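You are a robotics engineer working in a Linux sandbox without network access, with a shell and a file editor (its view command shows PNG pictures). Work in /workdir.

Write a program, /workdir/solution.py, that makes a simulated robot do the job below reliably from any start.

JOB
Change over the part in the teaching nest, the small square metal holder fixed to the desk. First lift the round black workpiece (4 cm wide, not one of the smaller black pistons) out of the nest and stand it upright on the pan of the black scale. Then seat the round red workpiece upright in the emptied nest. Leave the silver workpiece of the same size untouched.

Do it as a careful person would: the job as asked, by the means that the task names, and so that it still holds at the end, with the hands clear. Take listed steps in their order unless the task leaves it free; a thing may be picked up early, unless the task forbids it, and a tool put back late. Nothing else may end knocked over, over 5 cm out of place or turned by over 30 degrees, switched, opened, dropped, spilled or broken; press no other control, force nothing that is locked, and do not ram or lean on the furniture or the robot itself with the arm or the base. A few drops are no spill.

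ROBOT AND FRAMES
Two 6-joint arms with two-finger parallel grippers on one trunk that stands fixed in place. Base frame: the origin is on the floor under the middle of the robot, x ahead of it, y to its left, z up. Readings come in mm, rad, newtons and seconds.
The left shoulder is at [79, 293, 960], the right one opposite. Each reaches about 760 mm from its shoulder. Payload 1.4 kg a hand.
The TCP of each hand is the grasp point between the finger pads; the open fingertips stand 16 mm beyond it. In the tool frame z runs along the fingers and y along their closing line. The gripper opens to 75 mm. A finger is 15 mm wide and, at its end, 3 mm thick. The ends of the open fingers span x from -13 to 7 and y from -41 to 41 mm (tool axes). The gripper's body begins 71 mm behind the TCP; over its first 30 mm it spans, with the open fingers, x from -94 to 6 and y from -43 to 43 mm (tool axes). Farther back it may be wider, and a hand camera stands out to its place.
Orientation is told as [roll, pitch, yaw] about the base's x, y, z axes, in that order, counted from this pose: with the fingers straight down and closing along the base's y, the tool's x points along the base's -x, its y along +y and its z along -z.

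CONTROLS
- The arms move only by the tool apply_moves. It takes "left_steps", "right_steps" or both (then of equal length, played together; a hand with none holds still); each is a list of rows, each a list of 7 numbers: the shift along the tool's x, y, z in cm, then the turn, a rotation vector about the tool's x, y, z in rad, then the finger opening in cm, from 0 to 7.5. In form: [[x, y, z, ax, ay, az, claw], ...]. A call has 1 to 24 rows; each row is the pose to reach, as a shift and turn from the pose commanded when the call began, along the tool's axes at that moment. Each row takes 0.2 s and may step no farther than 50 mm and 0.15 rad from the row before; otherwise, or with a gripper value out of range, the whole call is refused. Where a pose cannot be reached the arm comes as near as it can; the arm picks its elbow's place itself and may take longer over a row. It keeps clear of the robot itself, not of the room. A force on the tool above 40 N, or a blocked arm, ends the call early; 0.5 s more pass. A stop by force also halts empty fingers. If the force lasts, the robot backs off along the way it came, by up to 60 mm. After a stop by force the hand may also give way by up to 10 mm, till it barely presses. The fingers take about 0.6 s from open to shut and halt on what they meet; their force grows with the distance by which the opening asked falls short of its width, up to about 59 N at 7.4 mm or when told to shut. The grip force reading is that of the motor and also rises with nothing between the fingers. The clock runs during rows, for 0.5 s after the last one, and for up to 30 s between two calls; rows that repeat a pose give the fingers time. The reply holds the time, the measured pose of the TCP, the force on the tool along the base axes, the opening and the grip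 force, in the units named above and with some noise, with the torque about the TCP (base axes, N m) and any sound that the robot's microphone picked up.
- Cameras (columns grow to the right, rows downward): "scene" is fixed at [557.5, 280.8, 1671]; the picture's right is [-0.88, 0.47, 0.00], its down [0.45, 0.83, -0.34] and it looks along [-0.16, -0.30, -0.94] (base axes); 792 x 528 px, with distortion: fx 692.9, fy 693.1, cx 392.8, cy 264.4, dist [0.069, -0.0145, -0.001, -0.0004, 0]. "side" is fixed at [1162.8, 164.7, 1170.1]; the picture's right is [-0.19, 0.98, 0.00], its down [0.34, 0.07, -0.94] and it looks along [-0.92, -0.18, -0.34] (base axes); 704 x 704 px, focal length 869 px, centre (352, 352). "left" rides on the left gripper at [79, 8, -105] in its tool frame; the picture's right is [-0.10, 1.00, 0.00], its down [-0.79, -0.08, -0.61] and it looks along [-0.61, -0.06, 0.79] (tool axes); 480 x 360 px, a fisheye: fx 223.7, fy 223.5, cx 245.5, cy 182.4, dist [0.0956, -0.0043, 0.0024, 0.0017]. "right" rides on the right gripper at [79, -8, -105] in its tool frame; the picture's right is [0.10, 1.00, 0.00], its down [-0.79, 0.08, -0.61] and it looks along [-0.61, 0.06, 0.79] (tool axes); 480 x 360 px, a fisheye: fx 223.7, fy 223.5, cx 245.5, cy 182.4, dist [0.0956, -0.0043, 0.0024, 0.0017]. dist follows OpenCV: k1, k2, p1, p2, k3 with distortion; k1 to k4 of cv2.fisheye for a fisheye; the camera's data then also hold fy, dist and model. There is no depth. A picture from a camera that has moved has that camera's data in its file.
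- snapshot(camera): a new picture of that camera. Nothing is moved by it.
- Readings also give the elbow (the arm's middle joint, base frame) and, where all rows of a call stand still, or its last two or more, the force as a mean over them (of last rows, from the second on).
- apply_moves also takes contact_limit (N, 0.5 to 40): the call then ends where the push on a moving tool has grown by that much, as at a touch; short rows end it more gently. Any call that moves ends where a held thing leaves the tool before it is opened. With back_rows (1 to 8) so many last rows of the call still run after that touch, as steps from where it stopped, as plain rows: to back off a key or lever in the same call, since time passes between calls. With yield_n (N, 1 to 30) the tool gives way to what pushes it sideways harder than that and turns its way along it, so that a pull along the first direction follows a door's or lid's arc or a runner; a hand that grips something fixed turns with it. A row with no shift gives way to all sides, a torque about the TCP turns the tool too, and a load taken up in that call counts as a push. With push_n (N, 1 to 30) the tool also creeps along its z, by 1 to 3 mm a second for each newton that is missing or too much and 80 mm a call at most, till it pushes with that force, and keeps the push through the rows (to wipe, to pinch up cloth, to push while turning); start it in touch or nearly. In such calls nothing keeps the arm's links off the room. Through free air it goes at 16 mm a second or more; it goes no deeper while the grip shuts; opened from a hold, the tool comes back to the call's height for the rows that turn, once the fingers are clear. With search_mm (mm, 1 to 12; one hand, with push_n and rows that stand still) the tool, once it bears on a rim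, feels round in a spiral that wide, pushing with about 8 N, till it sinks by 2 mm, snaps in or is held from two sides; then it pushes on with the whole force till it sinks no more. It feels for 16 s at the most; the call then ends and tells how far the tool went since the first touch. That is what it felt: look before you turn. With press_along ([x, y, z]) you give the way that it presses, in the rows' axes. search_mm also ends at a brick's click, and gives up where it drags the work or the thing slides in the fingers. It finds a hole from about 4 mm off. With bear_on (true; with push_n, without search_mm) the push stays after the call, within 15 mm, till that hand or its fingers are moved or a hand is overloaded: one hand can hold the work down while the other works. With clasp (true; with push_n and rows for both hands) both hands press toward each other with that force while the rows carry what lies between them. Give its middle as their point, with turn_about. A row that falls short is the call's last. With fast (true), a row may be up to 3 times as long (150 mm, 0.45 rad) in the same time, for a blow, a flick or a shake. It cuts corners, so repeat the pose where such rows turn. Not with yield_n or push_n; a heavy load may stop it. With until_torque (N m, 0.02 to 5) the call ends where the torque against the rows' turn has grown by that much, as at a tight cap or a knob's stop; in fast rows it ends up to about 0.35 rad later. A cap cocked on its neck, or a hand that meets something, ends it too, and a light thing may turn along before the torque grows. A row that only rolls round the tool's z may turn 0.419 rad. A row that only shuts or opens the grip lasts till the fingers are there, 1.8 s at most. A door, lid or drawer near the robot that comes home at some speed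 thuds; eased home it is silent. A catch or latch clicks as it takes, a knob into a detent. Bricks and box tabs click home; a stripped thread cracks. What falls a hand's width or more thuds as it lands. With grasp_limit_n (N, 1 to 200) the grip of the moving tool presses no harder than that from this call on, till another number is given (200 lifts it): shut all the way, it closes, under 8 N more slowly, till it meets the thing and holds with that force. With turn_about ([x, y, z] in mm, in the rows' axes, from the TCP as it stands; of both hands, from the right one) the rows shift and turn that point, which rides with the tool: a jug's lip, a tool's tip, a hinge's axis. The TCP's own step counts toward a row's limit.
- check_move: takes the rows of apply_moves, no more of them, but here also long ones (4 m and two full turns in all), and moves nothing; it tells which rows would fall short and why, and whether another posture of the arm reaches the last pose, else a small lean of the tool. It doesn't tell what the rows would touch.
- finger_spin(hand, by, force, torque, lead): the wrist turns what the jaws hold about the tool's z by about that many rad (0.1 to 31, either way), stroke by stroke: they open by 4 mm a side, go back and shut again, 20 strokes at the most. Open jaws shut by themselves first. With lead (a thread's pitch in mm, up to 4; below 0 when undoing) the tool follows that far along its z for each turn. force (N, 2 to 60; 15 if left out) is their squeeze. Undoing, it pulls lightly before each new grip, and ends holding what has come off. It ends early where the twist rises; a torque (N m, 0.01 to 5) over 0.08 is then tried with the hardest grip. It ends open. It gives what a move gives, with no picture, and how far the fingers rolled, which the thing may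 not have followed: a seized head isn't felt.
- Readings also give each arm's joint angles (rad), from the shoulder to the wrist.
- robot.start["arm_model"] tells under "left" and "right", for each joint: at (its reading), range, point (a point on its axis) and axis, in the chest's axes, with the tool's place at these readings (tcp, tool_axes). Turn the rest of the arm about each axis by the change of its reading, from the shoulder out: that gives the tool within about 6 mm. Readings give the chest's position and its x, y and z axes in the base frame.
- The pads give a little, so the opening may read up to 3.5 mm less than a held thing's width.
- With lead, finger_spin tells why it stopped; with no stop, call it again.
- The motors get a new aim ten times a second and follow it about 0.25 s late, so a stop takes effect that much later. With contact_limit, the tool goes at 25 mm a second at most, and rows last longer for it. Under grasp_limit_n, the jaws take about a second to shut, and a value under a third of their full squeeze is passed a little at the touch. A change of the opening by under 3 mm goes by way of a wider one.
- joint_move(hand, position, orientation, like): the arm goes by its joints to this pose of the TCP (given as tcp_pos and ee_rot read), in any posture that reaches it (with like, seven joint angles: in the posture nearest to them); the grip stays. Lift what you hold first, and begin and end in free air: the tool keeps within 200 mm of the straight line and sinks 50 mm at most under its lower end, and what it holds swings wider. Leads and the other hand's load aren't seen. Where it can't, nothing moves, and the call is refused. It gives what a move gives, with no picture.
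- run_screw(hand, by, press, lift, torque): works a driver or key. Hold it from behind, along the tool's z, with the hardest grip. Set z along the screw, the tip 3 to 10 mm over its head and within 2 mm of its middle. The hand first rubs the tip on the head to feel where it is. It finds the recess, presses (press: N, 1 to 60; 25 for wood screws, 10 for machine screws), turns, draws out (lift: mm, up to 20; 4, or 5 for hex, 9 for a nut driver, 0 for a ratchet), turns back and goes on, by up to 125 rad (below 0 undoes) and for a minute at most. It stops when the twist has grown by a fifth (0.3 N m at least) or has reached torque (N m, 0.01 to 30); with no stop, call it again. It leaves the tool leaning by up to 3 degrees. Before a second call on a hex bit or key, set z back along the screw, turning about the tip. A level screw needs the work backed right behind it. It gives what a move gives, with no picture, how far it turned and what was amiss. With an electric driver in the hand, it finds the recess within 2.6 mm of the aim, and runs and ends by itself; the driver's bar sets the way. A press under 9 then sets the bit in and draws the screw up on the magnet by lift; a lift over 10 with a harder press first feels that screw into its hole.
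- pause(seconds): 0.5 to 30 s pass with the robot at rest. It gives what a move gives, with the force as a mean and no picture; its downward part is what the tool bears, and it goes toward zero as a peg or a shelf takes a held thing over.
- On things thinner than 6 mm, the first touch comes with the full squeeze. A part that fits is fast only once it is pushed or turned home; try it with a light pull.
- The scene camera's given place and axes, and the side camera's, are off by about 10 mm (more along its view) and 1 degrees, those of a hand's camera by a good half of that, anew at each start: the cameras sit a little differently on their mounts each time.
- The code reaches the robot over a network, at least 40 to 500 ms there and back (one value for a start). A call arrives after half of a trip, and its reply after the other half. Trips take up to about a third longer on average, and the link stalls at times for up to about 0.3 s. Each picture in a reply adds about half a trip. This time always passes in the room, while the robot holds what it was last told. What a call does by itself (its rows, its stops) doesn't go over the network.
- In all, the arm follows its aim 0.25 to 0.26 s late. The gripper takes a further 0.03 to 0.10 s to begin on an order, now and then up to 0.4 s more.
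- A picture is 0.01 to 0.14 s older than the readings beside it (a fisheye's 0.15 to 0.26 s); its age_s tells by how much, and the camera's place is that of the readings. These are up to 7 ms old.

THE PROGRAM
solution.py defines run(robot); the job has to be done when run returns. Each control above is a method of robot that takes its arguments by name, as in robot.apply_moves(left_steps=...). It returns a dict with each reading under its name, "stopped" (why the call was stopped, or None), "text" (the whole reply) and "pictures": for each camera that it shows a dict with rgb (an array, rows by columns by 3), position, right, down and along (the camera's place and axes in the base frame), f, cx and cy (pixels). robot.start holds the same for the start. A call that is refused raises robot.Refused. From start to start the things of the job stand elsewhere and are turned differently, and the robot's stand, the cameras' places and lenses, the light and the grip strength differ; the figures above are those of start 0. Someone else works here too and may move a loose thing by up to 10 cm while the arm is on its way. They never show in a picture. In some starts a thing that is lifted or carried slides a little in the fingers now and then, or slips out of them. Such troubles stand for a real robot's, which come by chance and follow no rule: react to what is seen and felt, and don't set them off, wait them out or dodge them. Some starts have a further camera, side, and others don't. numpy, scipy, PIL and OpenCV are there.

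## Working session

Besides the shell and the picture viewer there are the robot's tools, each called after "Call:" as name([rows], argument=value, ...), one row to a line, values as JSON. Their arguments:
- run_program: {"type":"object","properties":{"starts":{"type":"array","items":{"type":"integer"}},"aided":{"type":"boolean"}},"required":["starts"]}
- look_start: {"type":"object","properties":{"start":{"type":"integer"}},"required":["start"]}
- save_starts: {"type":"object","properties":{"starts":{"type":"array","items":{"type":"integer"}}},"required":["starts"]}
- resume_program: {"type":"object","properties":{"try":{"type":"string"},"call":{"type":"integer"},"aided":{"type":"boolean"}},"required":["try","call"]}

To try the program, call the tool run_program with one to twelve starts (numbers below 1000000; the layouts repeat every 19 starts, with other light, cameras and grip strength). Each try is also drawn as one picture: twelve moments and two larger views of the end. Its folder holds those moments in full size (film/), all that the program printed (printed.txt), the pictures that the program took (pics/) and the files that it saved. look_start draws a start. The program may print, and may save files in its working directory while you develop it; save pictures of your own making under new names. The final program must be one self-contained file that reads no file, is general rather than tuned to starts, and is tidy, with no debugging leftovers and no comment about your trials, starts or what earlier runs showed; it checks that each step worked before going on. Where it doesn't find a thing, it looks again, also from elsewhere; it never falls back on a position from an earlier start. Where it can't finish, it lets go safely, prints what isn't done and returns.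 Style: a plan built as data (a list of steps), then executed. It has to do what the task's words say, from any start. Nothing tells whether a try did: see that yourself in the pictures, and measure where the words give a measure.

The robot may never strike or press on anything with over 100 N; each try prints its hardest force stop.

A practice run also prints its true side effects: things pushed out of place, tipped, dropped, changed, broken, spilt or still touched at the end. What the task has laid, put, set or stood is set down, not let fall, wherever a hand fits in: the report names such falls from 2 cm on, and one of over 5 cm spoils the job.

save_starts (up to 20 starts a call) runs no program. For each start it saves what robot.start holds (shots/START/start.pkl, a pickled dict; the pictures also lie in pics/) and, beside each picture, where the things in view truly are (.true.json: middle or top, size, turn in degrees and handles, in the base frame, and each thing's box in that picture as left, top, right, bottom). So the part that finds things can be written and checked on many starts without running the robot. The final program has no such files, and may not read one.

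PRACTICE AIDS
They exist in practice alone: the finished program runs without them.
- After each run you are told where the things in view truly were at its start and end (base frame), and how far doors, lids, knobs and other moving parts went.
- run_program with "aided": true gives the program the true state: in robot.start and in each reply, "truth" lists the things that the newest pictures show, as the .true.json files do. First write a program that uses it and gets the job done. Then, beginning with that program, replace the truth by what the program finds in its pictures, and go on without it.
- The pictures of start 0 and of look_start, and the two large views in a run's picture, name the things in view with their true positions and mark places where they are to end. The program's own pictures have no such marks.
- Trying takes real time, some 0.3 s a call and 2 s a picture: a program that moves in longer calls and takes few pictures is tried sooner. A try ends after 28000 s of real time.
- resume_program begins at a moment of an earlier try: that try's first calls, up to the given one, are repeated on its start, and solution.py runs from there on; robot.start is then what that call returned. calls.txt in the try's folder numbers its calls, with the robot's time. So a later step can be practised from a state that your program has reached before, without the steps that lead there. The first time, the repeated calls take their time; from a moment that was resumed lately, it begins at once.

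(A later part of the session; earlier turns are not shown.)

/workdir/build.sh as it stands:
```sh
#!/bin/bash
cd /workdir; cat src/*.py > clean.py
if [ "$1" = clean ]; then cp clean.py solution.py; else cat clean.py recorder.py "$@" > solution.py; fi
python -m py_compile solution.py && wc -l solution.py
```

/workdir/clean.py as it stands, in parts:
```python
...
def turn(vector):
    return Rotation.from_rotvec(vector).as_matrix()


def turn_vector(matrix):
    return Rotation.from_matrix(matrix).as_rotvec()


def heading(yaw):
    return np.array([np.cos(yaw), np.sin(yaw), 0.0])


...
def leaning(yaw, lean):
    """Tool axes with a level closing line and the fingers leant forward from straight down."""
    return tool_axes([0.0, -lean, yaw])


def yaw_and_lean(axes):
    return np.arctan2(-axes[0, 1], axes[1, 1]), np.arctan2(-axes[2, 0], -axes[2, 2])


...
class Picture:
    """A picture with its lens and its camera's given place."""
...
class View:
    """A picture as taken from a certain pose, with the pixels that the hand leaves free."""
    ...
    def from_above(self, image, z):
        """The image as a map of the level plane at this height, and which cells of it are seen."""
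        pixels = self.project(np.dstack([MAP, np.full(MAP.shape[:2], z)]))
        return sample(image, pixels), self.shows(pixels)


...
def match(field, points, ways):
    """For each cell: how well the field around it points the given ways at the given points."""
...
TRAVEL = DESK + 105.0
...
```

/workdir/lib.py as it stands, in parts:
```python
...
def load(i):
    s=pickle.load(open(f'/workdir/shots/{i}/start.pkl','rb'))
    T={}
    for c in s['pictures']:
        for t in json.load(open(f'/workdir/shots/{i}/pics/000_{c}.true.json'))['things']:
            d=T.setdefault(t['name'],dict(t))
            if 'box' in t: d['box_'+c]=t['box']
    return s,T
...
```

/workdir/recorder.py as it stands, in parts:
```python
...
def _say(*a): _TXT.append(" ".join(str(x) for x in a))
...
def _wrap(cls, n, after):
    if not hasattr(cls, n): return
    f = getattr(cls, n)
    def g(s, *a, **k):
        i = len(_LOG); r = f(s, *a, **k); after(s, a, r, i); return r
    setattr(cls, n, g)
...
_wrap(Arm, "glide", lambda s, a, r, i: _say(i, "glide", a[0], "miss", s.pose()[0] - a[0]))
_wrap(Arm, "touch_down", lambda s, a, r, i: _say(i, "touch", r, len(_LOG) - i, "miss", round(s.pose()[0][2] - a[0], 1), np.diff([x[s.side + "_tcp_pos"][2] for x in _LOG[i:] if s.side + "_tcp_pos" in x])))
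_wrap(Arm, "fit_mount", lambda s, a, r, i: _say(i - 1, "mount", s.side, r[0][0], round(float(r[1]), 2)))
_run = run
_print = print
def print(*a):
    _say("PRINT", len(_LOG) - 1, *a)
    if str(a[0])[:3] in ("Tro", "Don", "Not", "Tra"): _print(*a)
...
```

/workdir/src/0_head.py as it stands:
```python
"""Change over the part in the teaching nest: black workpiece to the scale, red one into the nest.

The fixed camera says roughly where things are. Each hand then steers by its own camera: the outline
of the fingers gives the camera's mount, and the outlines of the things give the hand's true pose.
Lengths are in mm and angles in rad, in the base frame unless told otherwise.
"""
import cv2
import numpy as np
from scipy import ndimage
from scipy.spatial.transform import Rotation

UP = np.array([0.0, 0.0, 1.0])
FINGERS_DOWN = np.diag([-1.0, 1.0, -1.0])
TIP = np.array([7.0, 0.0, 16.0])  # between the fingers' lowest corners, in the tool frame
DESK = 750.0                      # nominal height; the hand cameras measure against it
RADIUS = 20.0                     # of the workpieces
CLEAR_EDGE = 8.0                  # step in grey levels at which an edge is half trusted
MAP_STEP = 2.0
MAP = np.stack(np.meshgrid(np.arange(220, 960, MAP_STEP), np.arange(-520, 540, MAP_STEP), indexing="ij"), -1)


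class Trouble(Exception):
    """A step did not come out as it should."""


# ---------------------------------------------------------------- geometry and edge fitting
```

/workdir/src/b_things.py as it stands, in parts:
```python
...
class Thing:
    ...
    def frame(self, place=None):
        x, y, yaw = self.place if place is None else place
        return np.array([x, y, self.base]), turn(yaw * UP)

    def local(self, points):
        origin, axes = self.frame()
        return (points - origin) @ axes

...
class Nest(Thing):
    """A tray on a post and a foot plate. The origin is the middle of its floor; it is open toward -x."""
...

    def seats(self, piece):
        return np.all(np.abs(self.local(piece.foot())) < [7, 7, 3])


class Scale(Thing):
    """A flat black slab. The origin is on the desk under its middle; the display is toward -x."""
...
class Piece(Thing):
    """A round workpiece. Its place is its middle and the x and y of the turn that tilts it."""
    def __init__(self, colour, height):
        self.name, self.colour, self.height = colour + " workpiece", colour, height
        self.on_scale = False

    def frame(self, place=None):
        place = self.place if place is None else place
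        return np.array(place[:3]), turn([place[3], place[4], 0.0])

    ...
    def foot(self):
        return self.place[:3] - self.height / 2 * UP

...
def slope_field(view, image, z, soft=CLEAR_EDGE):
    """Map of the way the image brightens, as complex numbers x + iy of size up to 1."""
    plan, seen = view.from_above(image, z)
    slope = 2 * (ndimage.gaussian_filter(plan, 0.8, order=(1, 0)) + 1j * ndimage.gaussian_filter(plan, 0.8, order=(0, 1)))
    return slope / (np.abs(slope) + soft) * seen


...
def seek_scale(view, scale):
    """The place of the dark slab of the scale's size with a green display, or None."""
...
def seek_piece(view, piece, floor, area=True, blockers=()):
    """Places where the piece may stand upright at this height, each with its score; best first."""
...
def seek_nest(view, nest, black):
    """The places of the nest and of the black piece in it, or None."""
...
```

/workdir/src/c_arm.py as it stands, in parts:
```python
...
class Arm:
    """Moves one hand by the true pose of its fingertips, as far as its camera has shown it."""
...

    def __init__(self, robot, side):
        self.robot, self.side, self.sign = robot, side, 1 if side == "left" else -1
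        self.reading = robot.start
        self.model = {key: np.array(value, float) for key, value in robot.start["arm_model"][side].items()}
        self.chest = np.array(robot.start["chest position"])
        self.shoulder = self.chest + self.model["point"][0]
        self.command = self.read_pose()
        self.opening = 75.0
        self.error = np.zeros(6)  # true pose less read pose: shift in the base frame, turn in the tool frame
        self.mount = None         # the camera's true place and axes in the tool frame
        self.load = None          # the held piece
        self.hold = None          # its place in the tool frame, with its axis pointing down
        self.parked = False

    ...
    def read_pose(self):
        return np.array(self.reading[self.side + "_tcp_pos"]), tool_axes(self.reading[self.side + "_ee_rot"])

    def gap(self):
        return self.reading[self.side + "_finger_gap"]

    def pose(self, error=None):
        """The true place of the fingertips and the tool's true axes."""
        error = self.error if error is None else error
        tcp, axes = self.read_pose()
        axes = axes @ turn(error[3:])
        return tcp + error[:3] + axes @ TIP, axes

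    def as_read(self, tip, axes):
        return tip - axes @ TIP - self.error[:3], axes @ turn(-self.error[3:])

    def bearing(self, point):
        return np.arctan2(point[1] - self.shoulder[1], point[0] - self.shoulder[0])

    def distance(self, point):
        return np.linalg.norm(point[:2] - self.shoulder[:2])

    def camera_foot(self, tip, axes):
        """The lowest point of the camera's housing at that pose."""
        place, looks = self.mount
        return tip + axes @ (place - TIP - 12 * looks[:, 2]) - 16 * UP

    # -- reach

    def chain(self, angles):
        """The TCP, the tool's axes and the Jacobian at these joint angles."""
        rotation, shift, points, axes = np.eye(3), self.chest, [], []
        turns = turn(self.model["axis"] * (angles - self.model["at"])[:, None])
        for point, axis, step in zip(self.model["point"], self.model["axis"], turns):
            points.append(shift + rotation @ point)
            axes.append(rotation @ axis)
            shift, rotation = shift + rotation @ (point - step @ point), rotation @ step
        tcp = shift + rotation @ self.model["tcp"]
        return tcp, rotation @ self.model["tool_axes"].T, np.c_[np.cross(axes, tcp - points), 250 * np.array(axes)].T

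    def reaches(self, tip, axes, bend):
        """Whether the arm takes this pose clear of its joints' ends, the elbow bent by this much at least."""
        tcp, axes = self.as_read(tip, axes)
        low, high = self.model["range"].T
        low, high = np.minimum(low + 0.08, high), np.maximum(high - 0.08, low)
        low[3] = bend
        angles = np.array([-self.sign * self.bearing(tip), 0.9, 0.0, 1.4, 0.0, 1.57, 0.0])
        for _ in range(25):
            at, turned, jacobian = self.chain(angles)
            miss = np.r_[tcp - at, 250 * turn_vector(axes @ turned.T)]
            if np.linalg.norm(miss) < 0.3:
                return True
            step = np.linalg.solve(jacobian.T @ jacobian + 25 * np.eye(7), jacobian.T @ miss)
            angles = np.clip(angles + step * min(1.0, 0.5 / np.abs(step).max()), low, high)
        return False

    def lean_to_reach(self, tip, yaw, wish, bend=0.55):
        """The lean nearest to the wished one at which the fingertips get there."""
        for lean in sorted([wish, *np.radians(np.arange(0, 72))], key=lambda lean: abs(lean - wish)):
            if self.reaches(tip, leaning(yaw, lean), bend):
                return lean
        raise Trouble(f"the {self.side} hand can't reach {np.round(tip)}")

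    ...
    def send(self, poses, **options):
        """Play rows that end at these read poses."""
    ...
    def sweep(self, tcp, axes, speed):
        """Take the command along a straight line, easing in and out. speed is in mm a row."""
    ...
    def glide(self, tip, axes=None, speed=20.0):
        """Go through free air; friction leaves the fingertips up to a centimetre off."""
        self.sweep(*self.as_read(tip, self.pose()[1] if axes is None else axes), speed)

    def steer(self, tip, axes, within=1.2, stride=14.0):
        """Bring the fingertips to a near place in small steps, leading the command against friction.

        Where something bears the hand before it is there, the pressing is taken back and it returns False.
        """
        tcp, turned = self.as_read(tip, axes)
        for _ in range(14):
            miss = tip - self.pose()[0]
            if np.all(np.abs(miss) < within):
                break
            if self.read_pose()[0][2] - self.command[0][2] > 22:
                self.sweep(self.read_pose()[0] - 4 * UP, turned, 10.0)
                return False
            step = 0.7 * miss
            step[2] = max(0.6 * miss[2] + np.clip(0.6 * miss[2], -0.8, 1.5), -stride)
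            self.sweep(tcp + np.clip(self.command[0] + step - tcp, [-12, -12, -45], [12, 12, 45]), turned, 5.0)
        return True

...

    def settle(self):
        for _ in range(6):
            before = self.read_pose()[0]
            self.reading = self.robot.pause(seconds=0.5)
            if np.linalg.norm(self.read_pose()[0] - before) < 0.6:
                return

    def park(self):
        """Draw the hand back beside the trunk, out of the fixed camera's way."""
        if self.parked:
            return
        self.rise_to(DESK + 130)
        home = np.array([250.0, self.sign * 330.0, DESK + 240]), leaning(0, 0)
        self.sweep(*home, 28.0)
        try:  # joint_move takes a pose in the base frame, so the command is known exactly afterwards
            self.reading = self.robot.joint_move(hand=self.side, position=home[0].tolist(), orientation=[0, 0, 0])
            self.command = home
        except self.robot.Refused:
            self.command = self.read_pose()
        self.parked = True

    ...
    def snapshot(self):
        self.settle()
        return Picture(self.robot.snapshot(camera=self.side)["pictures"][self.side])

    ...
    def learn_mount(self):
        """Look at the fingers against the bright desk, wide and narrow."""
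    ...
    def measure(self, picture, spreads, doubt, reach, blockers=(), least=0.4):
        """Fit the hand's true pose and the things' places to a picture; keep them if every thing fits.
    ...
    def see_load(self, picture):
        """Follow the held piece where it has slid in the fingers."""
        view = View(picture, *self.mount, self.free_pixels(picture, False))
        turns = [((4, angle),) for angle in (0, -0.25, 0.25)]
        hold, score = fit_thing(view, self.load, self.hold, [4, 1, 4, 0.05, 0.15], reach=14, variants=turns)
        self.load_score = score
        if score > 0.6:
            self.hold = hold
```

View /workdir/pics/a.png

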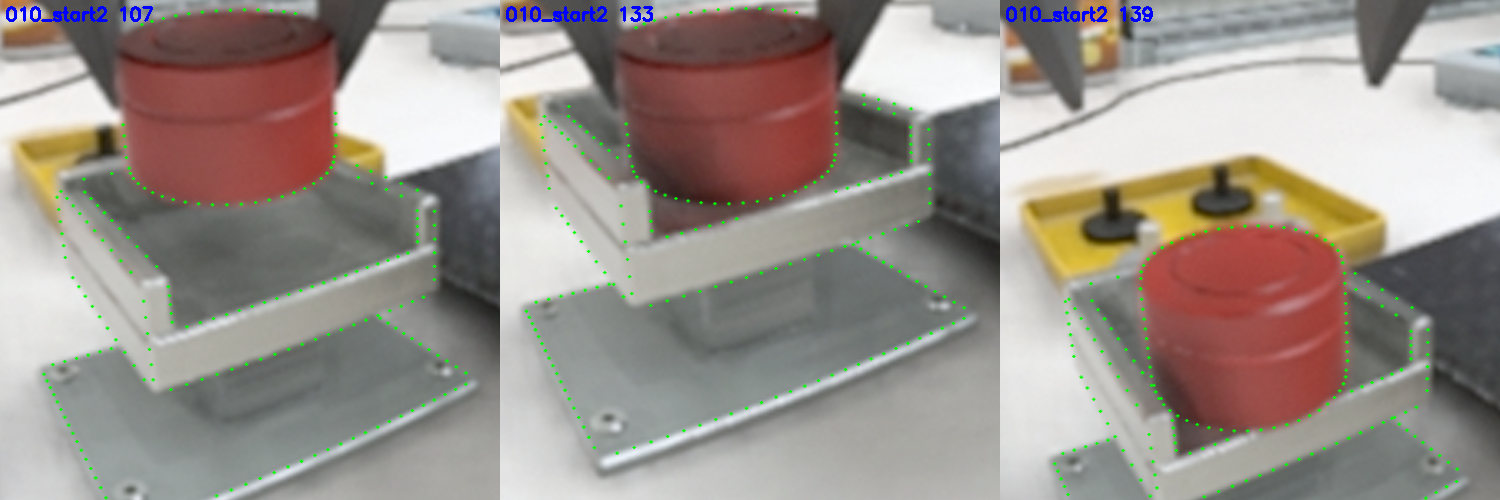

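```bash
cd /workdir && python - <<'E'
s=open('src/c_arm.py').read()
a=s.index('    def steer(');b=s.index('    def settle(')
s=s[:a]+'''    def nudge(self, shift, axes):
        """Add a small shift to the command by small turns of the joints; the tool's axes may float a little."""
        jacobian = self.chain(np.array(self.reading[self.side + "_joint angles"]))[2]
        jacobian = jacobian[:, np.ptp(self.model["range"], axis=1) > 0]
        weights = np.repeat([1.0, 0.25], 3)
        rows = jacobian * weights[:, None]
        wanted = weights * np.r_[shift, self.GAIN * self.LEVER * turn_vector(axes @ self.pose()[1].T)]
        step = jacobian @ np.linalg.solve(rows.T @ rows + 35 ** 2 * np.eye(rows.shape[1]), rows.T @ wanted)
        self.sweep(self.command[0] + step[:3], turn(step[3:] / self.LEVER) @ self.command[1], 5.0)

    def steer(self, tip, axes, within=1.2, stride=14.0):
        """Bring the fingertips to a near place in small steps, leading the command against friction.

        Where something holds the hand up before it is there, the pressing is taken back and it returns False.
        """
        for _ in range(12):
            miss = tip - self.pose()[0]
            if np.all(np.abs(miss) < within):
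                break
            if np.any(np.abs(self.command[0] - self.read_pose()[0] - 10 * UP) > [14, 14, 34]):
                self.sweep(self.read_pose()[0] - 4 * UP, self.as_read(tip, axes)[1], 10.0)
                return False
            step = self.GAIN * miss
            step[2] = max(step[2] + np.clip(0.4 * miss[2], -0.6, 1.5), -stride)
            self.nudge(step, axes)
        return True

    def touch_down(self, tip, axes):
        """Sink toward that place, and up to 8 mm past it, till the hand is borne."""
        slack = 0.0
        for _ in range(25):
            miss = tip - self.pose()[0]
            if miss[2] > 8 or slack > (4 if miss[2] > -2 else 18):
                return
            self.nudge([*(self.GAIN * miss[:2] * (slack < 4)), -2.5], axes)
            sunk = tip[2] - miss[2] - self.pose()[0][2]
            slack = 0.0 if sunk > 1.5 else slack + 2.5 - max(sunk, 0)

    def rise_to(self, height):
        """Lift the fingertips to about this height, drawing back a little so that the elbow stays bent."""
        for _ in range(3):
            tip, axes = self.pose()
            if tip[2] > height - 8:
                return
            yaw, lean = yaw_and_lean(axes)
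            above = tip + (height + 12 - tip[2]) * (UP - 0.2 * heading(yaw))
            above[2] = max(above[2], tip[2] + self.command[0][2] - self.read_pose()[0][2] + 12)
            self.glide(above, leaning(yaw, self.lean_to_reach(above, yaw, lean)), 10.0)
        raise Trouble(f"the {self.side} hand doesn't come up")

    def set_opening(self, opening):
        self.opening = opening
        self.send([self.command] * 2)
        if self.gap() < opening - 2:  # fingers that spread against something would wedge the hand
            self.opening = max(self.gap() - 3.5, 0.0)
            self.send([self.command] * 2)

'''+s[b:]
a=s.index('    def camera_foot(');b=s.index('    # -- reach')
s=s[:a]+s[b:]
s=s.replace("250 * np.array(axes)","self.LEVER * np.array(axes)").replace("250 * turn_vector","self.LEVER * turn_vector")
s=s.replace('''    def __init__(self, robot, side):''','''    LEVER = 250.0  # mm that count as much as a rad
    GAIN = 0.65    # share of a miss that one step corrects

    def __init__(self, robot, side):''').replace(''']]

    LEVER''',''']]
    LEVER''')
s=s.replace("self.rise_to(DESK + 130)","self.rise_to(TRAVEL)")
s=s.replace("if score > 0.6:\n            self.hold","if score > 0.55:\n            self.hold")
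open('src/c_arm.py','w').write(s)
s=open('src/0_head.py').read()
s=s.replace('''RADIUS = 20.0''','''TRAVEL = DESK + 105.0             # empty fingers pass over everything at this height
RADIUS = 20.0''')
open('src/0_head.py','w').write(s)
s=open('src/b_things.py').read()
s=s.replace('''        self.on_scale = False
''','''        self.on_scale = False
        self.delivered = False
''')
s=s.replace('''    def seats(self, piece):
        return np.abs((self.local''','''    def at_corner(self, point):
        return np.abs(np.abs(self.local(point)[:2]) - self.HALF + RADIUS).max() < 14

    def seats(self, piece):
        return np.abs((self.local''')
s+='''

def clutter_map(view, spot):
    """For each cell of the map, from 0 to 1: how unlike the bare desk around that spot it looks."""
    plan, seen = view.from_above(view.picture.grey, DESK + 15)
    bare = np.percentile(plan[seen & (np.linalg.norm(MAP - spot, axis=-1) < 150)], 65)
    edges = np.abs(slope_field(view, view.picture.grey, DESK + 15)) > 0.5
    return np.float32(ndimage.binary_closing(edges | (seen & (plan < 0.7 * bare)), iterations=3))
'''
open('src/b_things.py','w').write(s)
E
cat > src/d_job.py <<'E'


# ---------------------------------------------------------------- the job

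# How far a look trusts what is known: doubt of places (mm), doubt of the hand's axes (rad), search (pixels).
FIRST_SIGHT, NEARER, NEAR, CLOSE_UP = (18, 0.05, 45), (8, 0.03, 18), (5, 0.02, 10), (3, 0.012, 7)
TOWARD_PIECE = [(80, 90, FIRST_SIGHT), (30, 48, NEARER), (4, 22, NEAR)]  # mm short of the grip, mm above it, look
VANTAGES = [("left", 420, 60), ("right", 420, -120), ("left", 330, 200), ("left", 520, 200), ("right", 500, -300)]
GRIP_HEIGHT = 14.5            # of the fingertips above a piece's underside, so that they stay over the nest's walls
GRIP_OPENING = 54.0           # keeps the fingers off the nest's higher back wall
LOOSE_OPENING = 44.5          # frees a piece, yet fits between the nest's walls
EASY_LEAN = np.radians(40.0)  # leaves the camera well above the things on the desk
MOST_SETBACKS = 10


class Job:
    """What is known of the things, and the steps that the plan is made of."""

    def __init__(self, robot):
        self.robot = robot
        self.arms = {side: Arm(robot, side) for side in ("left", "right")}
        self.arm = self.arms["left"]
        self.nest, self.scale = Nest(), Scale()
        self.black, self.red = Piece("black", 22.5), Piece("red", 25.0)
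        self.clutter = None     # map of what stands around the piece that was found last
        self.taken_from = None  # the hand's error, place and axes when it took its load

    def use(self, arm):
        if arm is not self.arm:
            self.arm.park()
        self.arm = arm
        arm.learn_mount()

    def clear_hands(self):
        for arm in self.arms.values():
            arm.park()

    # -- finding

    def views(self):
        """Views of the desk to search: from the fixed camera, then from the hands."""
        self.clear_hands()
        for _ in range(2):
            yield View(Picture(self.robot.snapshot(camera="scene")["pictures"]["scene"]))
        for side, x, y in VANTAGES:
            self.use(self.arms[side])
            self.arm.opening = 75.0
            self.arm.glide(np.array([x, y, DESK + 170.0]), leaning(0, np.radians(10)))
            yield self.arm.view(self.arm.snapshot())

    def survey(self):
        nest = scale = None
        for view in self.views():
            nest = nest or seek_nest(view, self.nest, self.black)
            scale = seek_scale(view, self.scale) if scale is None else scale
            if nest and scale is not None:
                self.nest.place, self.black.place, self.scale.place = np.r_[nest[1][:2], nest[0][2]], nest[1], scale
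                return
        raise Trouble("no picture shows the " + ("scale" if nest else "nest with the black workpiece"))

    def locate(self, piece):
        """Search the nest, the scale and the desk for the piece."""
        for view in self.views():
            moved = seek_scale(view, self.scale)
            self.scale.place = self.scale.place if moved is None else moved
            floors = [(self.nest.base, self.nest.bears), (self.scale.seat()[2], self.scale.bears),
                      (DESK, lambda spots: ~self.nest.bears(spots) & ~self.scale.bears(spots))]
            found = []
            for floor, bears in floors:
                piece.on_scale = floor == self.scale.seat()[2]
                for place, score in seek_piece(view, piece, floor, bears(MAP)):
                    if piece is self.black and self.scale.at_corner(place[:3]):
                        score -= 0.25  # the scale's corners are round and black as well
                    if score > 0.45 and bears(place[:2]):
                        found.append((score, place, piece.on_scale))
            print(piece.name, [(np.round(entry[1][:3]), round(float(entry[0]), 2)) for entry in found])
            if found:
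                _, piece.place, piece.on_scale = max(found, key=lambda entry: entry[0])
                self.clutter = clutter_map(view, piece.place[:2]) * (not piece.on_scale)
                self.clutter[ndimage.binary_dilation(self.nest.bears(MAP), iterations=3)] = 2
                return
        raise Trouble(f"no picture shows the {piece.name}")

    def find(self, piece, goal):
        if piece.place is None:
            self.locate(piece)
        piece.delivered = piece.delivered and goal.seats(piece)

    def look(self, spreads, trust):
        """Take the hand's true pose and the places of these things from a picture by the hand."""
        arm, (doubt, turn_doubt, reach) = self.arm, trust
        blockers = [thing for thing in (self.nest, self.black, self.red) if thing.place is not None]
        if all(isinstance(thing, Piece) for thing in spreads):
            turn_doubt = 0.015  # one small piece tells little about the hand's axes
        for wider in (1, 2):
            picture = arm.snapshot()
            if arm.load:
                self.check_grip()
                arm.see_load(picture)
            if arm.measure(picture, spreads, (wider * doubt, turn_doubt), min(wider * reach, 60), blockers):
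                return
        raise Trouble(f"the {next(iter(spreads)).name} isn't where it was")

    # -- picking up

    def holds(self):
        return abs(self.arm.gap() - 2 * RADIUS + 1) < 4

    def check_grip(self):
        if not self.holds():
            raise Trouble(f"the fingers don't hold the {self.arm.load.name}")

    def grip_yaw(self, piece):
        """The side from which fingers and camera have the most room."""
        arm, spot = self.arm, piece.place[:3]
        straight = arm.bearing(spot)
        if self.nest.bears(spot[:2]):
            return np.clip(straight, self.nest.place[2] - 0.47, self.nest.place[2] + 0.47)

        def cost(yaw):
            along, across = np.moveaxis((MAP - spot[:2]) @ turn(yaw * UP)[:2, :2], 2, 0)
            fingers = self.clutter[(np.abs(along + 7) < 17) & (np.abs(np.abs(across) - 36) < 7)].mean()
            camera = np.mean(self.clutter[np.hypot(along + 135, across) < 28].tolist() or 0)
            awkward = not arm.reaches(spot, leaning(yaw, EASY_LEAN + 0.1), 0.55)
            return fingers + 0.2 * camera + abs(yaw - straight) * (0.06 + awkward)

        return min(straight + np.radians(np.arange(-80, 81, 10)), key=cost)

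    def pick(self, piece, goal):
        if piece.delivered:
            return
        self.use(min(self.arms.values(), key=lambda arm: max(arm.distance(piece.place), arm.distance(goal.seat()))))
        arm, yaw = self.arm, self.grip_yaw(piece)
        grip, spreads = piece.foot() + GRIP_HEIGHT * UP, {piece: [0] * 5}
        if self.nest.bears(grip[:2]):
            grip[2] -= 2.0
            spreads[self.nest] = [4, 4, 0]
        arm.rise_to(TRAVEL)
        arm.opening = GRIP_OPENING
        for short, above, trust in TOWARD_PIECE:
            stop = grip - short * heading(yaw) + above * UP
            arm.glide(stop, leaning(yaw, arm.lean_to_reach(stop, yaw, arm.lean_to_reach(grip, yaw, EASY_LEAN))))
            self.look(spreads, trust)
            grip[:2] = piece.place[:2]
        axes = leaning(yaw, arm.lean_to_reach(grip + 15 * UP, yaw, EASY_LEAN))
        for allowed in (2.0, 3.0, 4.0):
            arm.steer(grip, axes, [1.3, 1.3, 1.5])
            self.look(spreads, CLOSE_UP)
            grip[:2] = piece.place[:2]
            if np.abs(arm.pose()[0] - grip).max() < allowed:
                return self.lift(piece)
        raise Trouble(f"the fingers don't get down beside the {piece.name}")

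    def lift(self, piece):
        arm = self.arm
        arm.set_opening(LOOSE_OPENING)
        arm.set_opening(24.0)
        tip, axes = arm.pose()
        piece.put((TIP + (piece.place[:3] - tip) @ axes) * [1, 0, 1], -axes[2] * [1, 0, 1])
        arm.load, arm.hold, piece.place, piece.on_scale = piece, piece.place, None, False
        self.taken_from = arm.error, tip, axes
        self.check_grip()
        arm.rise_to(self.nest.base + GRIP_HEIGHT + 30)
        arm.see_load(arm.snapshot())
        self.check_grip()

    # -- setting down

    def landing(self, goal, short=0.0, above=0.0):
        """The hand's pose with its load over the goal's seat, as upright as the reach allows.

        short is toward the goal's front, where the nest is open.
        """
        arm, seat = self.arm, goal.seat()
        middle, turned = arm.load.frame(arm.hold)
        down, yaw = turned[:, 2], arm.bearing(seat)
        upright = np.clip(np.arctan2(down[0], down[2]), np.radians(25), np.radians(46))
        axes = leaning(yaw, arm.lean_to_reach(seat + (GRIP_HEIGHT + 15) * UP, yaw, upright))
        rim = RADIUS * np.linalg.norm((axes @ down)[:2])
        underside = seat - short * goal.frame()[1][:, 0] + (above + rim) * UP
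        return underside - axes @ (middle + arm.load.height / 2 * down - TIP), axes

    def put(self, piece, goal):
        if piece.delivered:
            return
        arm, spreads = self.arm, {goal: [0, 0, 0.05 * goal.loose]}
        tip, axes = self.landing(goal, 0, self.nest.base + 42 - goal.seat()[2])
        arm.glide(tip - 62 * heading(arm.bearing(tip)), axes, 12.0)
        self.look(spreads, FIRST_SIGHT)
        arm.glide(*self.landing(goal, 4, 33), 12.0)
        self.look(spreads, NEARER)
        for allowed in goal.LEEWAY * np.array([1.0, 1.3, 1.6, 2.0]):
            arm.steer(*self.landing(goal, 3.5, 19), [2.0, 1.5, 3.0])
            self.look(spreads, CLOSE_UP)
            if arm.steer(*self.landing(goal, 3, 5), [3.0, 2.5, 4.0], 5.0):
                self.look(spreads, CLOSE_UP)
                arm.steer(*self.landing(goal, 0.5, 3), [1.3, 1.3, 5.0], 3.0)
                arm.touch_down(*self.landing(goal))
                self.look(spreads, CLOSE_UP)
                miss = arm.pose()[0] - self.landing(goal)[0]
                print("down", miss)
                if np.abs(miss).max() < allowed:
                    piece.put(goal.seat() + [*miss[:2], piece.height / 2], UP)
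                    piece.on_scale, piece.delivered = goal is self.scale, True
                    return self.release()
        raise Trouble(f"the {piece.name} doesn't go down on the {goal.name}")

    def release(self):
        self.arm.load = None
        self.arm.set_opening(LOOSE_OPENING)
        self.arm.rise_to(self.arm.pose()[0][2] + 26)

    def check(self, piece, goal):
        """See the piece in its place: by the hand if that is still there, else from above."""
        try:
            self.look({piece: [5, 5, 2, 0, 0], goal: [0, 0, 0]}, NEAR)
        except Trouble:
            self.locate(piece)
        print("left", goal.local(piece.foot()))
        if not goal.seats(piece):
            piece.delivered = False
            raise Trouble(f"the {piece.name} doesn't stand right on the {goal.name}")

    def confirm(self, piece, goal):
        self.locate(piece)
        if not goal.seats(piece):
            raise Trouble(f"the {piece.name} has left its place on the {goal.name}")

    def recover(self):
        """Empty the hand and get it clear: a piece that is still held goes back to where it was taken."""
        arm = self.arm
        arm.settle()
        if arm.load and self.holds():
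            arm.error, tip, axes = self.taken_from
            arm.rise_to(self.nest.base + GRIP_HEIGHT + 30)
            arm.glide(np.array([tip[0], tip[1], self.nest.base + GRIP_HEIGHT + 40]), axes, 12.0)
            arm.steer(tip + 6 * UP, axes, [1.5, 1.5, 4.0])
            arm.touch_down(tip, axes)
        if arm.opening < LOOSE_OPENING and (self.holds() or not arm.load):
            self.release()
        arm.load = None
        arm.rise_to(self.nest.base + 50)


def make_plan(job):
    """The steps: what each is called, what it does, with what, and where to go on after trouble in it."""
    out, into = (job.black, job.scale), (job.red, job.nest)
    return [("find the nest and the scale", job.survey, (), 0),
            ("find the black workpiece", job.find, out, 1),
            ("lift the black workpiece out of the nest", job.pick, out, 1),
            ("stand the black workpiece on the scale", job.put, out, 1),
            ("check the black workpiece on the scale", job.check, out, 1),
            ("find the red workpiece", job.find, into, 5),
            ("pick up the red workpiece", job.pick, into, 5),
            ("seat the red workpiece in the nest", job.put, into, 5),
            ("check the red workpiece in the nest", job.check, into, 5),
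            ("see that the black workpiece is still on the scale", job.confirm, out, 1),
            ("see that the red workpiece is still in the nest", job.confirm, into, 5),
            ("draw the hands back", job.clear_hands, (), 11)]


def run(robot):
    job = Job(robot)
    plan, index, setbacks = make_plan(job), 0, 0

    def attempt(title, action, arguments=()):
        try:
            action(*arguments)
            return True
        except (Trouble, robot.Refused) as trouble:
            print(f"Trouble in '{title}': {trouble}")
            return False

    while index < len(plan) and setbacks < MOST_SETBACKS:
        title, action, arguments, retry = plan[index]
        if attempt(title, action, arguments):
            index += 1
            continue
        attempt("get clear", job.recover)
        if arguments:
            arguments[0].place = None
        index, setbacks = retry, setbacks + 1
    attempt("draw the hands back", job.clear_hands)
    print("Not done: " + "; ".join(step[0] for step in plan[index:]) if plan[index:] else "Done.")
E
python - <<'E'
s=open('/workdir/recorder.py').read()
s=s.replace('"miss", round(s.pose()[0][2] - a[0], 1), np.diff','"miss", s.pose()[0] - a[0], np.diff')
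s=s.replace('_run = run\n','_wrap(Job, "grip_yaw", lambda s, a, r, i: _say("PRINT", i, "yaw off", np.round(np.degrees(r - s.arm.bearing(a[0].place)))))\n_run = run\n')
open('/workdir/recorder.py','w').write(s)
E
./build.sh
```

```text
1131 solution.py
```

Call:
run_program(starts=[2,5,7,10,15,16])

```text
start 2: the program ran to its end; ended at 54 s after 36 calls; force stops 0; side effects: part is still touched; picture: runs/011_start2/film.png
truly, at the start (base frame, mm): black workpiece middle [685.0, 30.0, 799.0], turned 84.0 degrees; parts scale pan top [648.0, -105.0, 768.0], turned -90.0 degrees; red workpiece middle [467.0, 51.0, 762.0], turned -68.0 degrees; teaching nest on the desk top [685.0, 35.0, 788.0], turned -90.0 degrees; silver workpiece middle [428.0, 214.0, 762.0], turned 90.0 degrees; parts scale tare button middle [544.0, -160.0, 769.0], slid to -0.0 (shut 0.0, open 2.0); parts scale middle [630.0, -105.0, 759.0], turned -90.0 degrees
truly, at the end (base frame, mm): black workpiece middle [639.0, -106.0, 819.0], turned 77.0 degrees; parts scale pan top [648.0, -105.0, 768.0], turned -90.0 degrees; red workpiece middle [467.0, 51.0, 762.0], turned -68.0 degrees; teaching nest on the desk top [685.0, 35.0, 788.0], turned -90.0 degrees; silver workpiece middle [428.0, 214.0, 762.0], turned 90.0 degrees; parts scale middle [630.0, -105.0, 759.0], turned -90.0 degrees; parts scale tare button middle [544.0, -160.0, 769.0], slid to -0.0 (shut 0.0, open 2.0); silver piston middle [797.0, -35.0, 764.0], turned -90.0 degrees; silver piston middle [797.0, 15.0, 764.0], turned -90.0 degrees; yellow piston tray middle [820.0, -10.0, 758.0], turned -90.0 degrees; black piston middle [843.0, -35.0, 764.0], turned -90.0 degrees; grey workpiece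 pallet middle [745.0, -300.0, 756.0], turned -90.0 degrees; marker pen middle [740.0, 100.0, 759.0], turned -2.0 degrees; black piston middle [843.0, 15.0, 764.0], turned -90.0 degrees; feed key middle [889.0, -280.0, 784.0], slid to -0.0 (shut 0.0, open 2.0); white weighing dish middle [875.0, 105.0, 756.0], turned -90.0 degrees
truly, parts that move: parts scale tare button slides from 0 (shut) to 2 (open) mm: -0 at the start, -0 to -0 on the way, -0 at the end; feed key slides from 0 (shut) to 2 (open) mm: -0 at the start, -0 to -0 on the way, -0 at the end; swing key slides from 0 (shut) to 2 (open) mm: -0 at the start, -0 to -0 on the way, -0 at the end
Traceback (most recent call last):
  File "solution.py", line 1128, in run
    try: _run(_Rec(robot))
         ~~~~^^^^^^^^^^^^^
  File "solution.py", line 1080, in run
    if attempt(title, action, arguments):
       ~~~~~~~^^^^^^^^^^^^^^^^^^^^^^^^^^
  File "solution.py", line 1072, in attempt
    action(*arguments)
    ~~~~~~^^^^^^^^^^^^
  File "solution.py", line 996, in put
    for allowed in goal.LEEWAY * np.array([1.0, 1.3, 1.6, 2.0]):
                   ^^^^^^^^^^^
AttributeError: 'Scale' object has no attribute 'LEEWAY'

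start 5: the program ran to its end; ended at 63 s after 42 calls; force stops 0; side effects: part is still touched; picture: runs/011_start5/film.png
truly, at the start (base frame, mm): black workpiece middle [685.0, 35.0, 799.0], turned -90.0 degrees; parts scale pan top [648.0, -105.0, 768.0], turned -90.0 degrees; red workpiece middle [635.0, 161.0, 762.0], turned 71.0 degrees; teaching nest on the desk top [685.0, 35.0, 788.0], turned -90.0 degrees; silver workpiece middle [548.0, 223.0, 762.0], turned 135.0 degrees; parts scale tare button middle [544.0, -160.0, 769.0], slid to -0.0 (shut 0.0, open 2.0); parts scale middle [630.0, -105.0, 759.0], turned -90.0 degrees
truly, at the end (base frame, mm): black workpiece middle [637.0, -101.0, 818.0], turned -103.0 degrees; parts scale pan top [648.0, -105.0, 768.0], turned -90.0 degrees; red workpiece middle [635.0, 161.0, 762.0], turned 71.0 degrees; teaching nest on the desk top [685.0, 35.0, 788.0], turned -90.0 degrees; silver workpiece middle [548.0, 223.0, 762.0], turned 135.0 degrees; parts scale middle [630.0, -105.0, 759.0], turned -90.0 degrees; parts scale tare button middle [544.0, -160.0, 769.0], slid to -0.0 (shut 0.0, open 2.0); silver piston middle [797.0, -35.0, 764.0], turned -90.0 degrees; silver piston middle [797.0, 15.0, 764.0], turned -90.0 degrees; yellow piston tray middle [820.0, -10.0, 758.0], turned -90.0 degrees; black piston middle [843.0, -35.0, 764.0], turned -90.0 degrees; marker pen middle [740.0, 100.0, 759.0], turned -2.0 degrees; grey workpiece pallet middle [745.0, -300.0, 756.0], turned -90.0 degrees; black piston middle [843.0, 15.0, 764.0], turned -90.0 degrees; feed key middle [889.0, -280.0, 784.0], slid to -0.0 (shut 0.0, open 2.0); white weighing dish middle [875.0, 105.0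, 756.0], turned -90.0 degrees
truly, parts that move: parts scale tare button slides from 0 (shut) to 2 (open) mm: -0 at the start, -0 to -0 on the way, -0 at the end; feed key slides from 0 (shut) to 2 (open) mm: -0 at the start, -0 to -0 on the way, -0 at the end
Traceback (most recent call last):
  File "solution.py", line 1128, in run
    try: _run(_Rec(robot))
         ~~~~^^^^^^^^^^^^^
  File "solution.py", line 1080, in run
    if attempt(title, action, arguments):
       ~~~~~~~^^^^^^^^^^^^^^^^^^^^^^^^^^
  File "solution.py", line 1072, in attempt
    action(*arguments)
    ~~~~~~^^^^^^^^^^^^
  File "solution.py", line 996, in put
    for allowed in goal.LEEWAY * np.array([1.0, 1.3, 1.6, 2.0]):
                   ^^^^^^^^^^^
AttributeError: 'Scale' object has no attribute 'LEEWAY'

start 7: the program ran to its end; ended at 99 s after 68 calls; force stops 0; side effects: part is still touched; picture: runs/011_start7/film.png
truly, at the start (base frame, mm): black workpiece middle [685.0, 85.0, 799.0], turned -90.0 degrees; parts scale pan top [648.0, -55.0, 768.0], turned -90.0 degrees; red workpiece middle [438.0, 80.0, 762.0], turned 14.0 degrees; teaching nest on the desk top [685.0, 85.0, 788.0], turned -90.0 degrees; silver workpiece middle [489.0, 346.0, 762.0], turned 42.0 degrees; parts scale tare button middle [544.0, -110.0, 769.0], slid to -0.0 (shut 0.0, open 2.0); parts scale middle [630.0, -55.0, 759.0], turned -90.0 degrees
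truly, at the end (base frame, mm): black workpiece middle [645.0, -51.0, 820.0], turned -99.0 degrees; parts scale pan top [648.0, -55.0, 768.0], turned -90.0 degrees; red workpiece middle [438.0, 80.0, 762.0], turned 14.0 degrees; teaching nest on the desk top [685.0, 85.0, 788.0], turned -90.0 degrees; silver workpiece middle [489.0, 346.0, 762.0], turned 42.0 degrees; parts scale middle [630.0, -55.0, 759.0], turned -90.0 degrees; parts scale tare button middle [544.0, -110.0, 769.0], slid to -0.0 (shut 0.0, open 2.0); silver piston middle [797.0, 15.0, 764.0], turned -90.0 degrees; silver piston middle [797.0, 65.0, 764.0], turned -90.0 degrees; yellow piston tray middle [820.0, 40.0, 758.0], turned -90.0 degrees; black piston middle [843.0, 15.0, 764.0], turned -90.0 degrees; marker pen middle [740.0, 150.0, 759.0], turned -2.0 degrees; grey workpiece pallet middle [745.0, -250.0, 756.0], turned -90.0 degrees; black piston middle [843.0, 65.0, 764.0], turned -90.0 degrees; feed key middle [889.0, -230.0, 784.0], slid to -0.0 (shut 0.0, open 2.0); white weighing dish middle [875.0, 155.0, 756.0], turned -90.0 degrees
truly, parts that move: parts scale tare button slides from 0 (shut) to 2 (open) mm: -0 at the start, -0 to -0 on the way, -0 at the end; feed key slides from 0 (shut) to 2 (open) mm: -0 at the start, -0 to -0 on the way, -0 at the end
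Trouble in 'lift the black workpiece out of the nest': the fingers don't hold the black workpiece
Trouble in 'find the black workpiece': the left hand was stopped: stopped in row 1 (left hand): the held thing left the tool; the commanded pose is now the measured one
Traceback (most recent call last):
  File "solution.py", line 1128, in run
    try: _run(_Rec(robot))
         ~~~~^^^^^^^^^^^^^
  File "solution.py", line 1080, in run
    if attempt(title, action, arguments):
       ~~~~~~~^^^^^^^^^^^^^^^^^^^^^^^^^^
  File "solution.py", line 1072, in attempt
    action(*arguments)
    ~~~~~~^^^^^^^^^^^^
  File "solution.py", line 996, in put
    for allowed in goal.LEEWAY * np.array([1.0, 1.3, 1.6, 2.0]):
                   ^^^^^^^^^^^
AttributeError: 'Scale' object has no attribute 'LEEWAY'

start 10: the program ran to its end; ended at 60 s after 49 calls; force stops 0; side effects: part is still touched; picture: runs/011_start10/film.png
truly, at the start (base frame, mm): black workpiece middle [585.0, -15.0, 799.0], turned -90.0 degrees; parts scale pan top [548.0, -155.0, 768.0], turned -90.0 degrees; red workpiece middle [431.0, 33.0, 762.0], turned -165.0 degrees; teaching nest on the desk top [585.0, -15.0, 788.0], turned -90.0 degrees; silver workpiece middle [337.0, 140.0, 762.0], turned -89.0 degrees; parts scale tare button middle [444.0, -210.0, 769.0], slid to -0.0 (shut 0.0, open 2.0); parts scale middle [530.0, -155.0, 759.0], turned -90.0 degrees; marker pen middle [640.0, 50.0, 759.0], turned -2.0 degrees; grey workpiece pallet middle [645.0, -350.0, 756.0], turned -90.0 degrees; silver piston middle [697.0, -85.0, 764.0], turned -90.0 degrees
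truly, at the end (base frame, mm): black workpiece middle [534.0, -156.0, 817.0], turned -99.0 degrees; parts scale pan top [548.0, -155.0, 768.0], turned -90.0 degrees; red workpiece middle [431.0, 33.0, 762.0], turned -165.0 degrees; teaching nest on the desk top [585.0, -15.0, 788.0], turned -90.0 degrees; silver workpiece middle [337.0, 140.0, 762.0], turned -89.0 degrees; parts scale middle [530.0, -155.0, 759.0], turned -90.0 degrees; parts scale tare button middle [444.0, -210.0, 769.0], slid to -0.0 (shut 0.0, open 2.0); silver piston middle [697.0, -85.0, 764.0], turned -90.0 degrees; silver piston middle [697.0, -35.0, 764.0], turned -90.0 degrees; yellow piston tray middle [720.0, -60.0, 758.0], turned -90.0 degrees; black piston middle [743.0, -85.0, 764.0], turned -90.0 degrees; grey workpiece pallet middle [645.0, -350.0, 756.0], turned -90.0 degrees; marker pen middle [640.0, 50.0, 759.0], turned -2.0 degrees; black piston middle [743.0, -35.0, 764.0], turned -90.0 degrees; feed key middle [789.0, -330.0, 784.0], slid to -0.0 (shut 0.0, open 2.0); white weighing dish middle [775.0, 55.0, 756.0], turned -90.0 degrees
truly, parts that move: parts scale tare button slides from 0 (shut) to 2 (open) mm: -0 at the start, -0 to -0 on the way, -0 at the end; feed key slides from 0 (shut) to 2 (open) mm: -0 at the start, -0 to -0 on the way, -0 at the end; swing key slides from 0 (shut) to 2 (open) mm: -0 at the start, -0 to -0 on the way, -0 at the end; test key slides from 0 (shut) to 2 (open) mm: -0 at the start, -0 to -0 on the way, -0 at the end; laptop space key slides from 0 (shut) to 1 (open) mm: -0 at the start, -0 to -0 on the way, -0 at the end
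Traceback (most recent call last):
  File "solution.py", line 1128, in run
    try: _run(_Rec(robot))
         ~~~~^^^^^^^^^^^^^
  File "solution.py", line 1080, in run
    if attempt(title, action, arguments):
       ~~~~~~~^^^^^^^^^^^^^^^^^^^^^^^^^^
  File "solution.py", line 1072, in attempt
    action(*arguments)
    ~~~~~~^^^^^^^^^^^^
  File "solution.py", line 996, in put
    for allowed in goal.LEEWAY * np.array([1.0, 1.3, 1.6, 2.0]):
                   ^^^^^^^^^^^
AttributeError: 'Scale' object has no attribute 'LEEWAY'

start 15: the program ran to its end; ended at 54 s after 40 calls; force stops 0; side effects: part is still touched; picture: runs/011_start15/film.png
truly, at the start (base frame, mm): black workpiece middle [679.0, 31.0, 799.0], turned 13.0 degrees; parts scale pan top [648.0, -105.0, 768.0], turned -90.0 degrees; red workpiece middle [420.0, 115.0, 762.0], turned -15.0 degrees; teaching nest on the desk top [685.0, 35.0, 788.0], turned -90.0 degrees; silver workpiece middle [540.0, 302.0, 762.0], turned 28.0 degrees; parts scale tare button middle [544.0, -160.0, 769.0], slid to -0.0 (shut 0.0, open 2.0); parts scale middle [630.0, -105.0, 759.0], turned -90.0 degrees
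truly, at the end (base frame, mm): black workpiece middle [640.0, -105.0, 820.0], turned 6.0 degrees; parts scale pan top [648.0, -105.0, 768.0], turned -90.0 degrees; red workpiece middle [420.0, 115.0, 762.0], turned -15.0 degrees; teaching nest on the desk top [685.0, 35.0, 788.0], turned -90.0 degrees; silver workpiece middle [540.0, 302.0, 762.0], turned 28.0 degrees; parts scale middle [630.0, -105.0, 759.0], turned -90.0 degrees; parts scale tare button middle [544.0, -160.0, 769.0], slid to -0.0 (shut 0.0, open 2.0); silver piston middle [797.0, -35.0, 764.0], turned -90.0 degrees; silver piston middle [797.0, 15.0, 764.0], turned -90.0 degrees; yellow piston tray middle [820.0, -10.0, 758.0], turned -90.0 degrees; black piston middle [843.0, -35.0, 764.0], turned -90.0 degrees; grey workpiece pallet middle [745.0, -300.0, 756.0], turned -90.0 degrees; marker pen middle [740.0, 100.0, 759.0], turned -2.0 degrees; black piston middle [843.0, 15.0, 764.0], turned -90.0 degrees; feed key middle [889.0, -280.0, 784.0], slid to -0.0 (shut 0.0, open 2.0); white weighing dish middle [875.0, 105.0, 756.0], turned -90.0 degrees
truly, parts that move: parts scale tare button slides from 0 (shut) to 2 (open) mm: -0 at the start, -0 to -0 on the way, -0 at the end; feed key slides from 0 (shut) to 2 (open) mm: -0 at the start, -0 to -0 on the way, -0 at the end; swing key slides from 0 (shut) to 2 (open) mm: -0 at the start, -0 to -0 on the way, -0 at the end
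Traceback (most recent call last):
  File "solution.py", line 1128, in run
    try: _run(_Rec(robot))
         ~~~~^^^^^^^^^^^^^
  File "solution.py", line 1080, in run
    if attempt(title, action, arguments):
       ~~~~~~~^^^^^^^^^^^^^^^^^^^^^^^^^^
  File "solution.py", line 1072, in attempt
    action(*arguments)
    ~~~~~~^^^^^^^^^^^^
  File "solution.py", line 996, in put
    for allowed in goal.LEEWAY * np.array([1.0, 1.3, 1.6, 2.0]):
                   ^^^^^^^^^^^
AttributeError: 'Scale' object has no attribute 'LEEWAY'

start 16: the program ran to its end; ended at 47 s after 38 calls; force stops 0; side effects: part is still touched; picture: runs/011_start16/film.png
truly, at the start (base frame, mm): black workpiece middle [635.0, -15.0, 799.0], turned -90.0 degrees; parts scale pan top [598.0, -155.0, 768.0], turned -90.0 degrees; red workpiece middle [576.0, 102.0, 762.0], turned -118.0 degrees; teaching nest on the desk top [635.0, -15.0, 788.0], turned -90.0 degrees; silver workpiece middle [506.0, 218.0, 762.0], turned 33.0 degrees; parts scale tare button middle [494.0, -210.0, 769.0], slid to -0.0 (shut 0.0, open 2.0); parts scale middle [580.0, -155.0, 759.0], turned -90.0 degrees; marker pen middle [690.0, 50.0, 759.0], turned -2.0 degrees
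truly, at the end (base frame, mm): black workpiece middle [585.0, -152.0, 817.0], turned -101.0 degrees; parts scale pan top [598.0, -155.0, 768.0], turned -90.0 degrees; red workpiece middle [576.0, 102.0, 762.0], turned -118.0 degrees; teaching nest on the desk top [635.0, -15.0, 788.0], turned -90.0 degrees; silver workpiece middle [506.0, 218.0, 762.0], turned 33.0 degrees; parts scale middle [580.0, -155.0, 759.0], turned -90.0 degrees; parts scale tare button middle [494.0, -210.0, 769.0], slid to -0.0 (shut 0.0, open 2.0); silver piston middle [747.0, -85.0, 764.0], turned -90.0 degrees; silver piston middle [747.0, -35.0, 764.0], turned -90.0 degrees; yellow piston tray middle [770.0, -60.0, 758.0], turned -90.0 degrees; black piston middle [793.0, -85.0, 764.0], turned -90.0 degrees; grey workpiece pallet middle [695.0, -350.0, 756.0], turned -90.0 degrees; marker pen middle [690.0, 50.0, 759.0], turned -2.0 degrees; black piston middle [793.0, -35.0, 764.0], turned -90.0 degrees; feed key middle [839.0, -330.0, 784.0], slid to -0.0 (shut 0.0, open 2.0); white weighing dish middle [825.0, 55.0, 756.0], turned -90.0 degrees
truly, parts that move: parts scale tare button slides from 0 (shut) to 2 (open) mm: -0 at the start, -0 to -0 on the way, -0 at the end; feed key slides from 0 (shut) to 2 (open) mm: -0 at the start, -0 to -0 on the way, -0 at the end; swing key slides from 0 (shut) to 2 (open) mm: -0 at the start, -0 to -0 on the way, -0 at the end
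Traceback (most recent call last):
  File "solution.py", line 1128, in run
    try: _run(_Rec(robot))
         ~~~~^^^^^^^^^^^^^
  File "solution.py", line 1080, in run
    if attempt(title, action, arguments):
       ~~~~~~~^^^^^^^^^^^^^^^^^^^^^^^^^^
  File "solution.py", line 1072, in attempt
    action(*arguments)
    ~~~~~~^^^^^^^^^^^^
  File "solution.py", line 996, in put
    for allowed in goal.LEEWAY * np.array([1.0, 1.3, 1.6, 2.0]):
                   ^^^^^^^^^^^
AttributeError: 'Scale' object has no attribute 'LEEWAY'
```

```bash
cd /workdir; cat > brief.py <<'E'
import sys,glob,re
import numpy as np
for f in sorted(glob.glob(f'/workdir/runs/{sys.argv[1]}*/log.txt')):
    T=open(f).read().splitlines();sc={};st=[];fails=[]
    for l in T:
        m=re.match(r"(\d+) measure \w+ \[(.*?)\] (\w+) \[(.*?)\]",l)
        if m:
            if m[3]=='True':
                for n,v in zip(m[2].replace("'",'').split(', '),m[4].split()): sc.setdefault(n[:3],[]).append(float(v))
            else: fails.append(m[1])
        m=re.match(r"(\d+) steer (\w+) (\d+)",l)
        if m: st.append(m[3]+('' if m[2]=='True' else '!'))
    print(f.split('/')[-2],{k:int(min(v)) for k,v in sc.items()},'fails',*fails,'| steer',*st)
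    print('    ',' | '.join(re.sub(r'array|workpiece|\s+(?=\s)|[(),]','',l[6:])[:75] for l in T if l.startswith('PRINT') and 'Done' not in l and 'yaw off 0' not in l and 'yaw off -0' not in l),*[l[:70] for l in T if 'TEXT' in l])
E
python brief.py 011
```

```text
011_start10 {'bla': 69, 'nes': 56, 'sca': 93} fails | steer 3
     24 yaw off -1.0 | 49 Traceback most recent call last:
011_start15 {'bla': 58, 'nes': 58, 'sca': 95} fails 15 | steer 3
     13 yaw off -3.0 | 40 Traceback most recent call last:
011_start16 {'bla': 69, 'nes': 58, 'sca': 95} fails | steer 4
     38 Traceback most recent call last:
011_start2 {'bla': 71, 'nes': 52, 'sca': 95} fails | steer 3
     12 yaw off -2.0 | 36 Traceback most recent call last:
011_start5 {'bla': 63, 'nes': 65, 'sca': 76} fails | steer 3 2
     42 Traceback most recent call last:
011_start7 {'bla': 67, 'nes': 63, 'sca': 69} fails | steer 3 5
     31 Trouble in 'lift the black  out of the nest': the fingers don't hold the | 33 Trouble in 'find the black ': the left hand was stopped: stopped in row  | 39 black  [[683. 74. 799.] 0.86] | 68 Traceback most recent call last:
```

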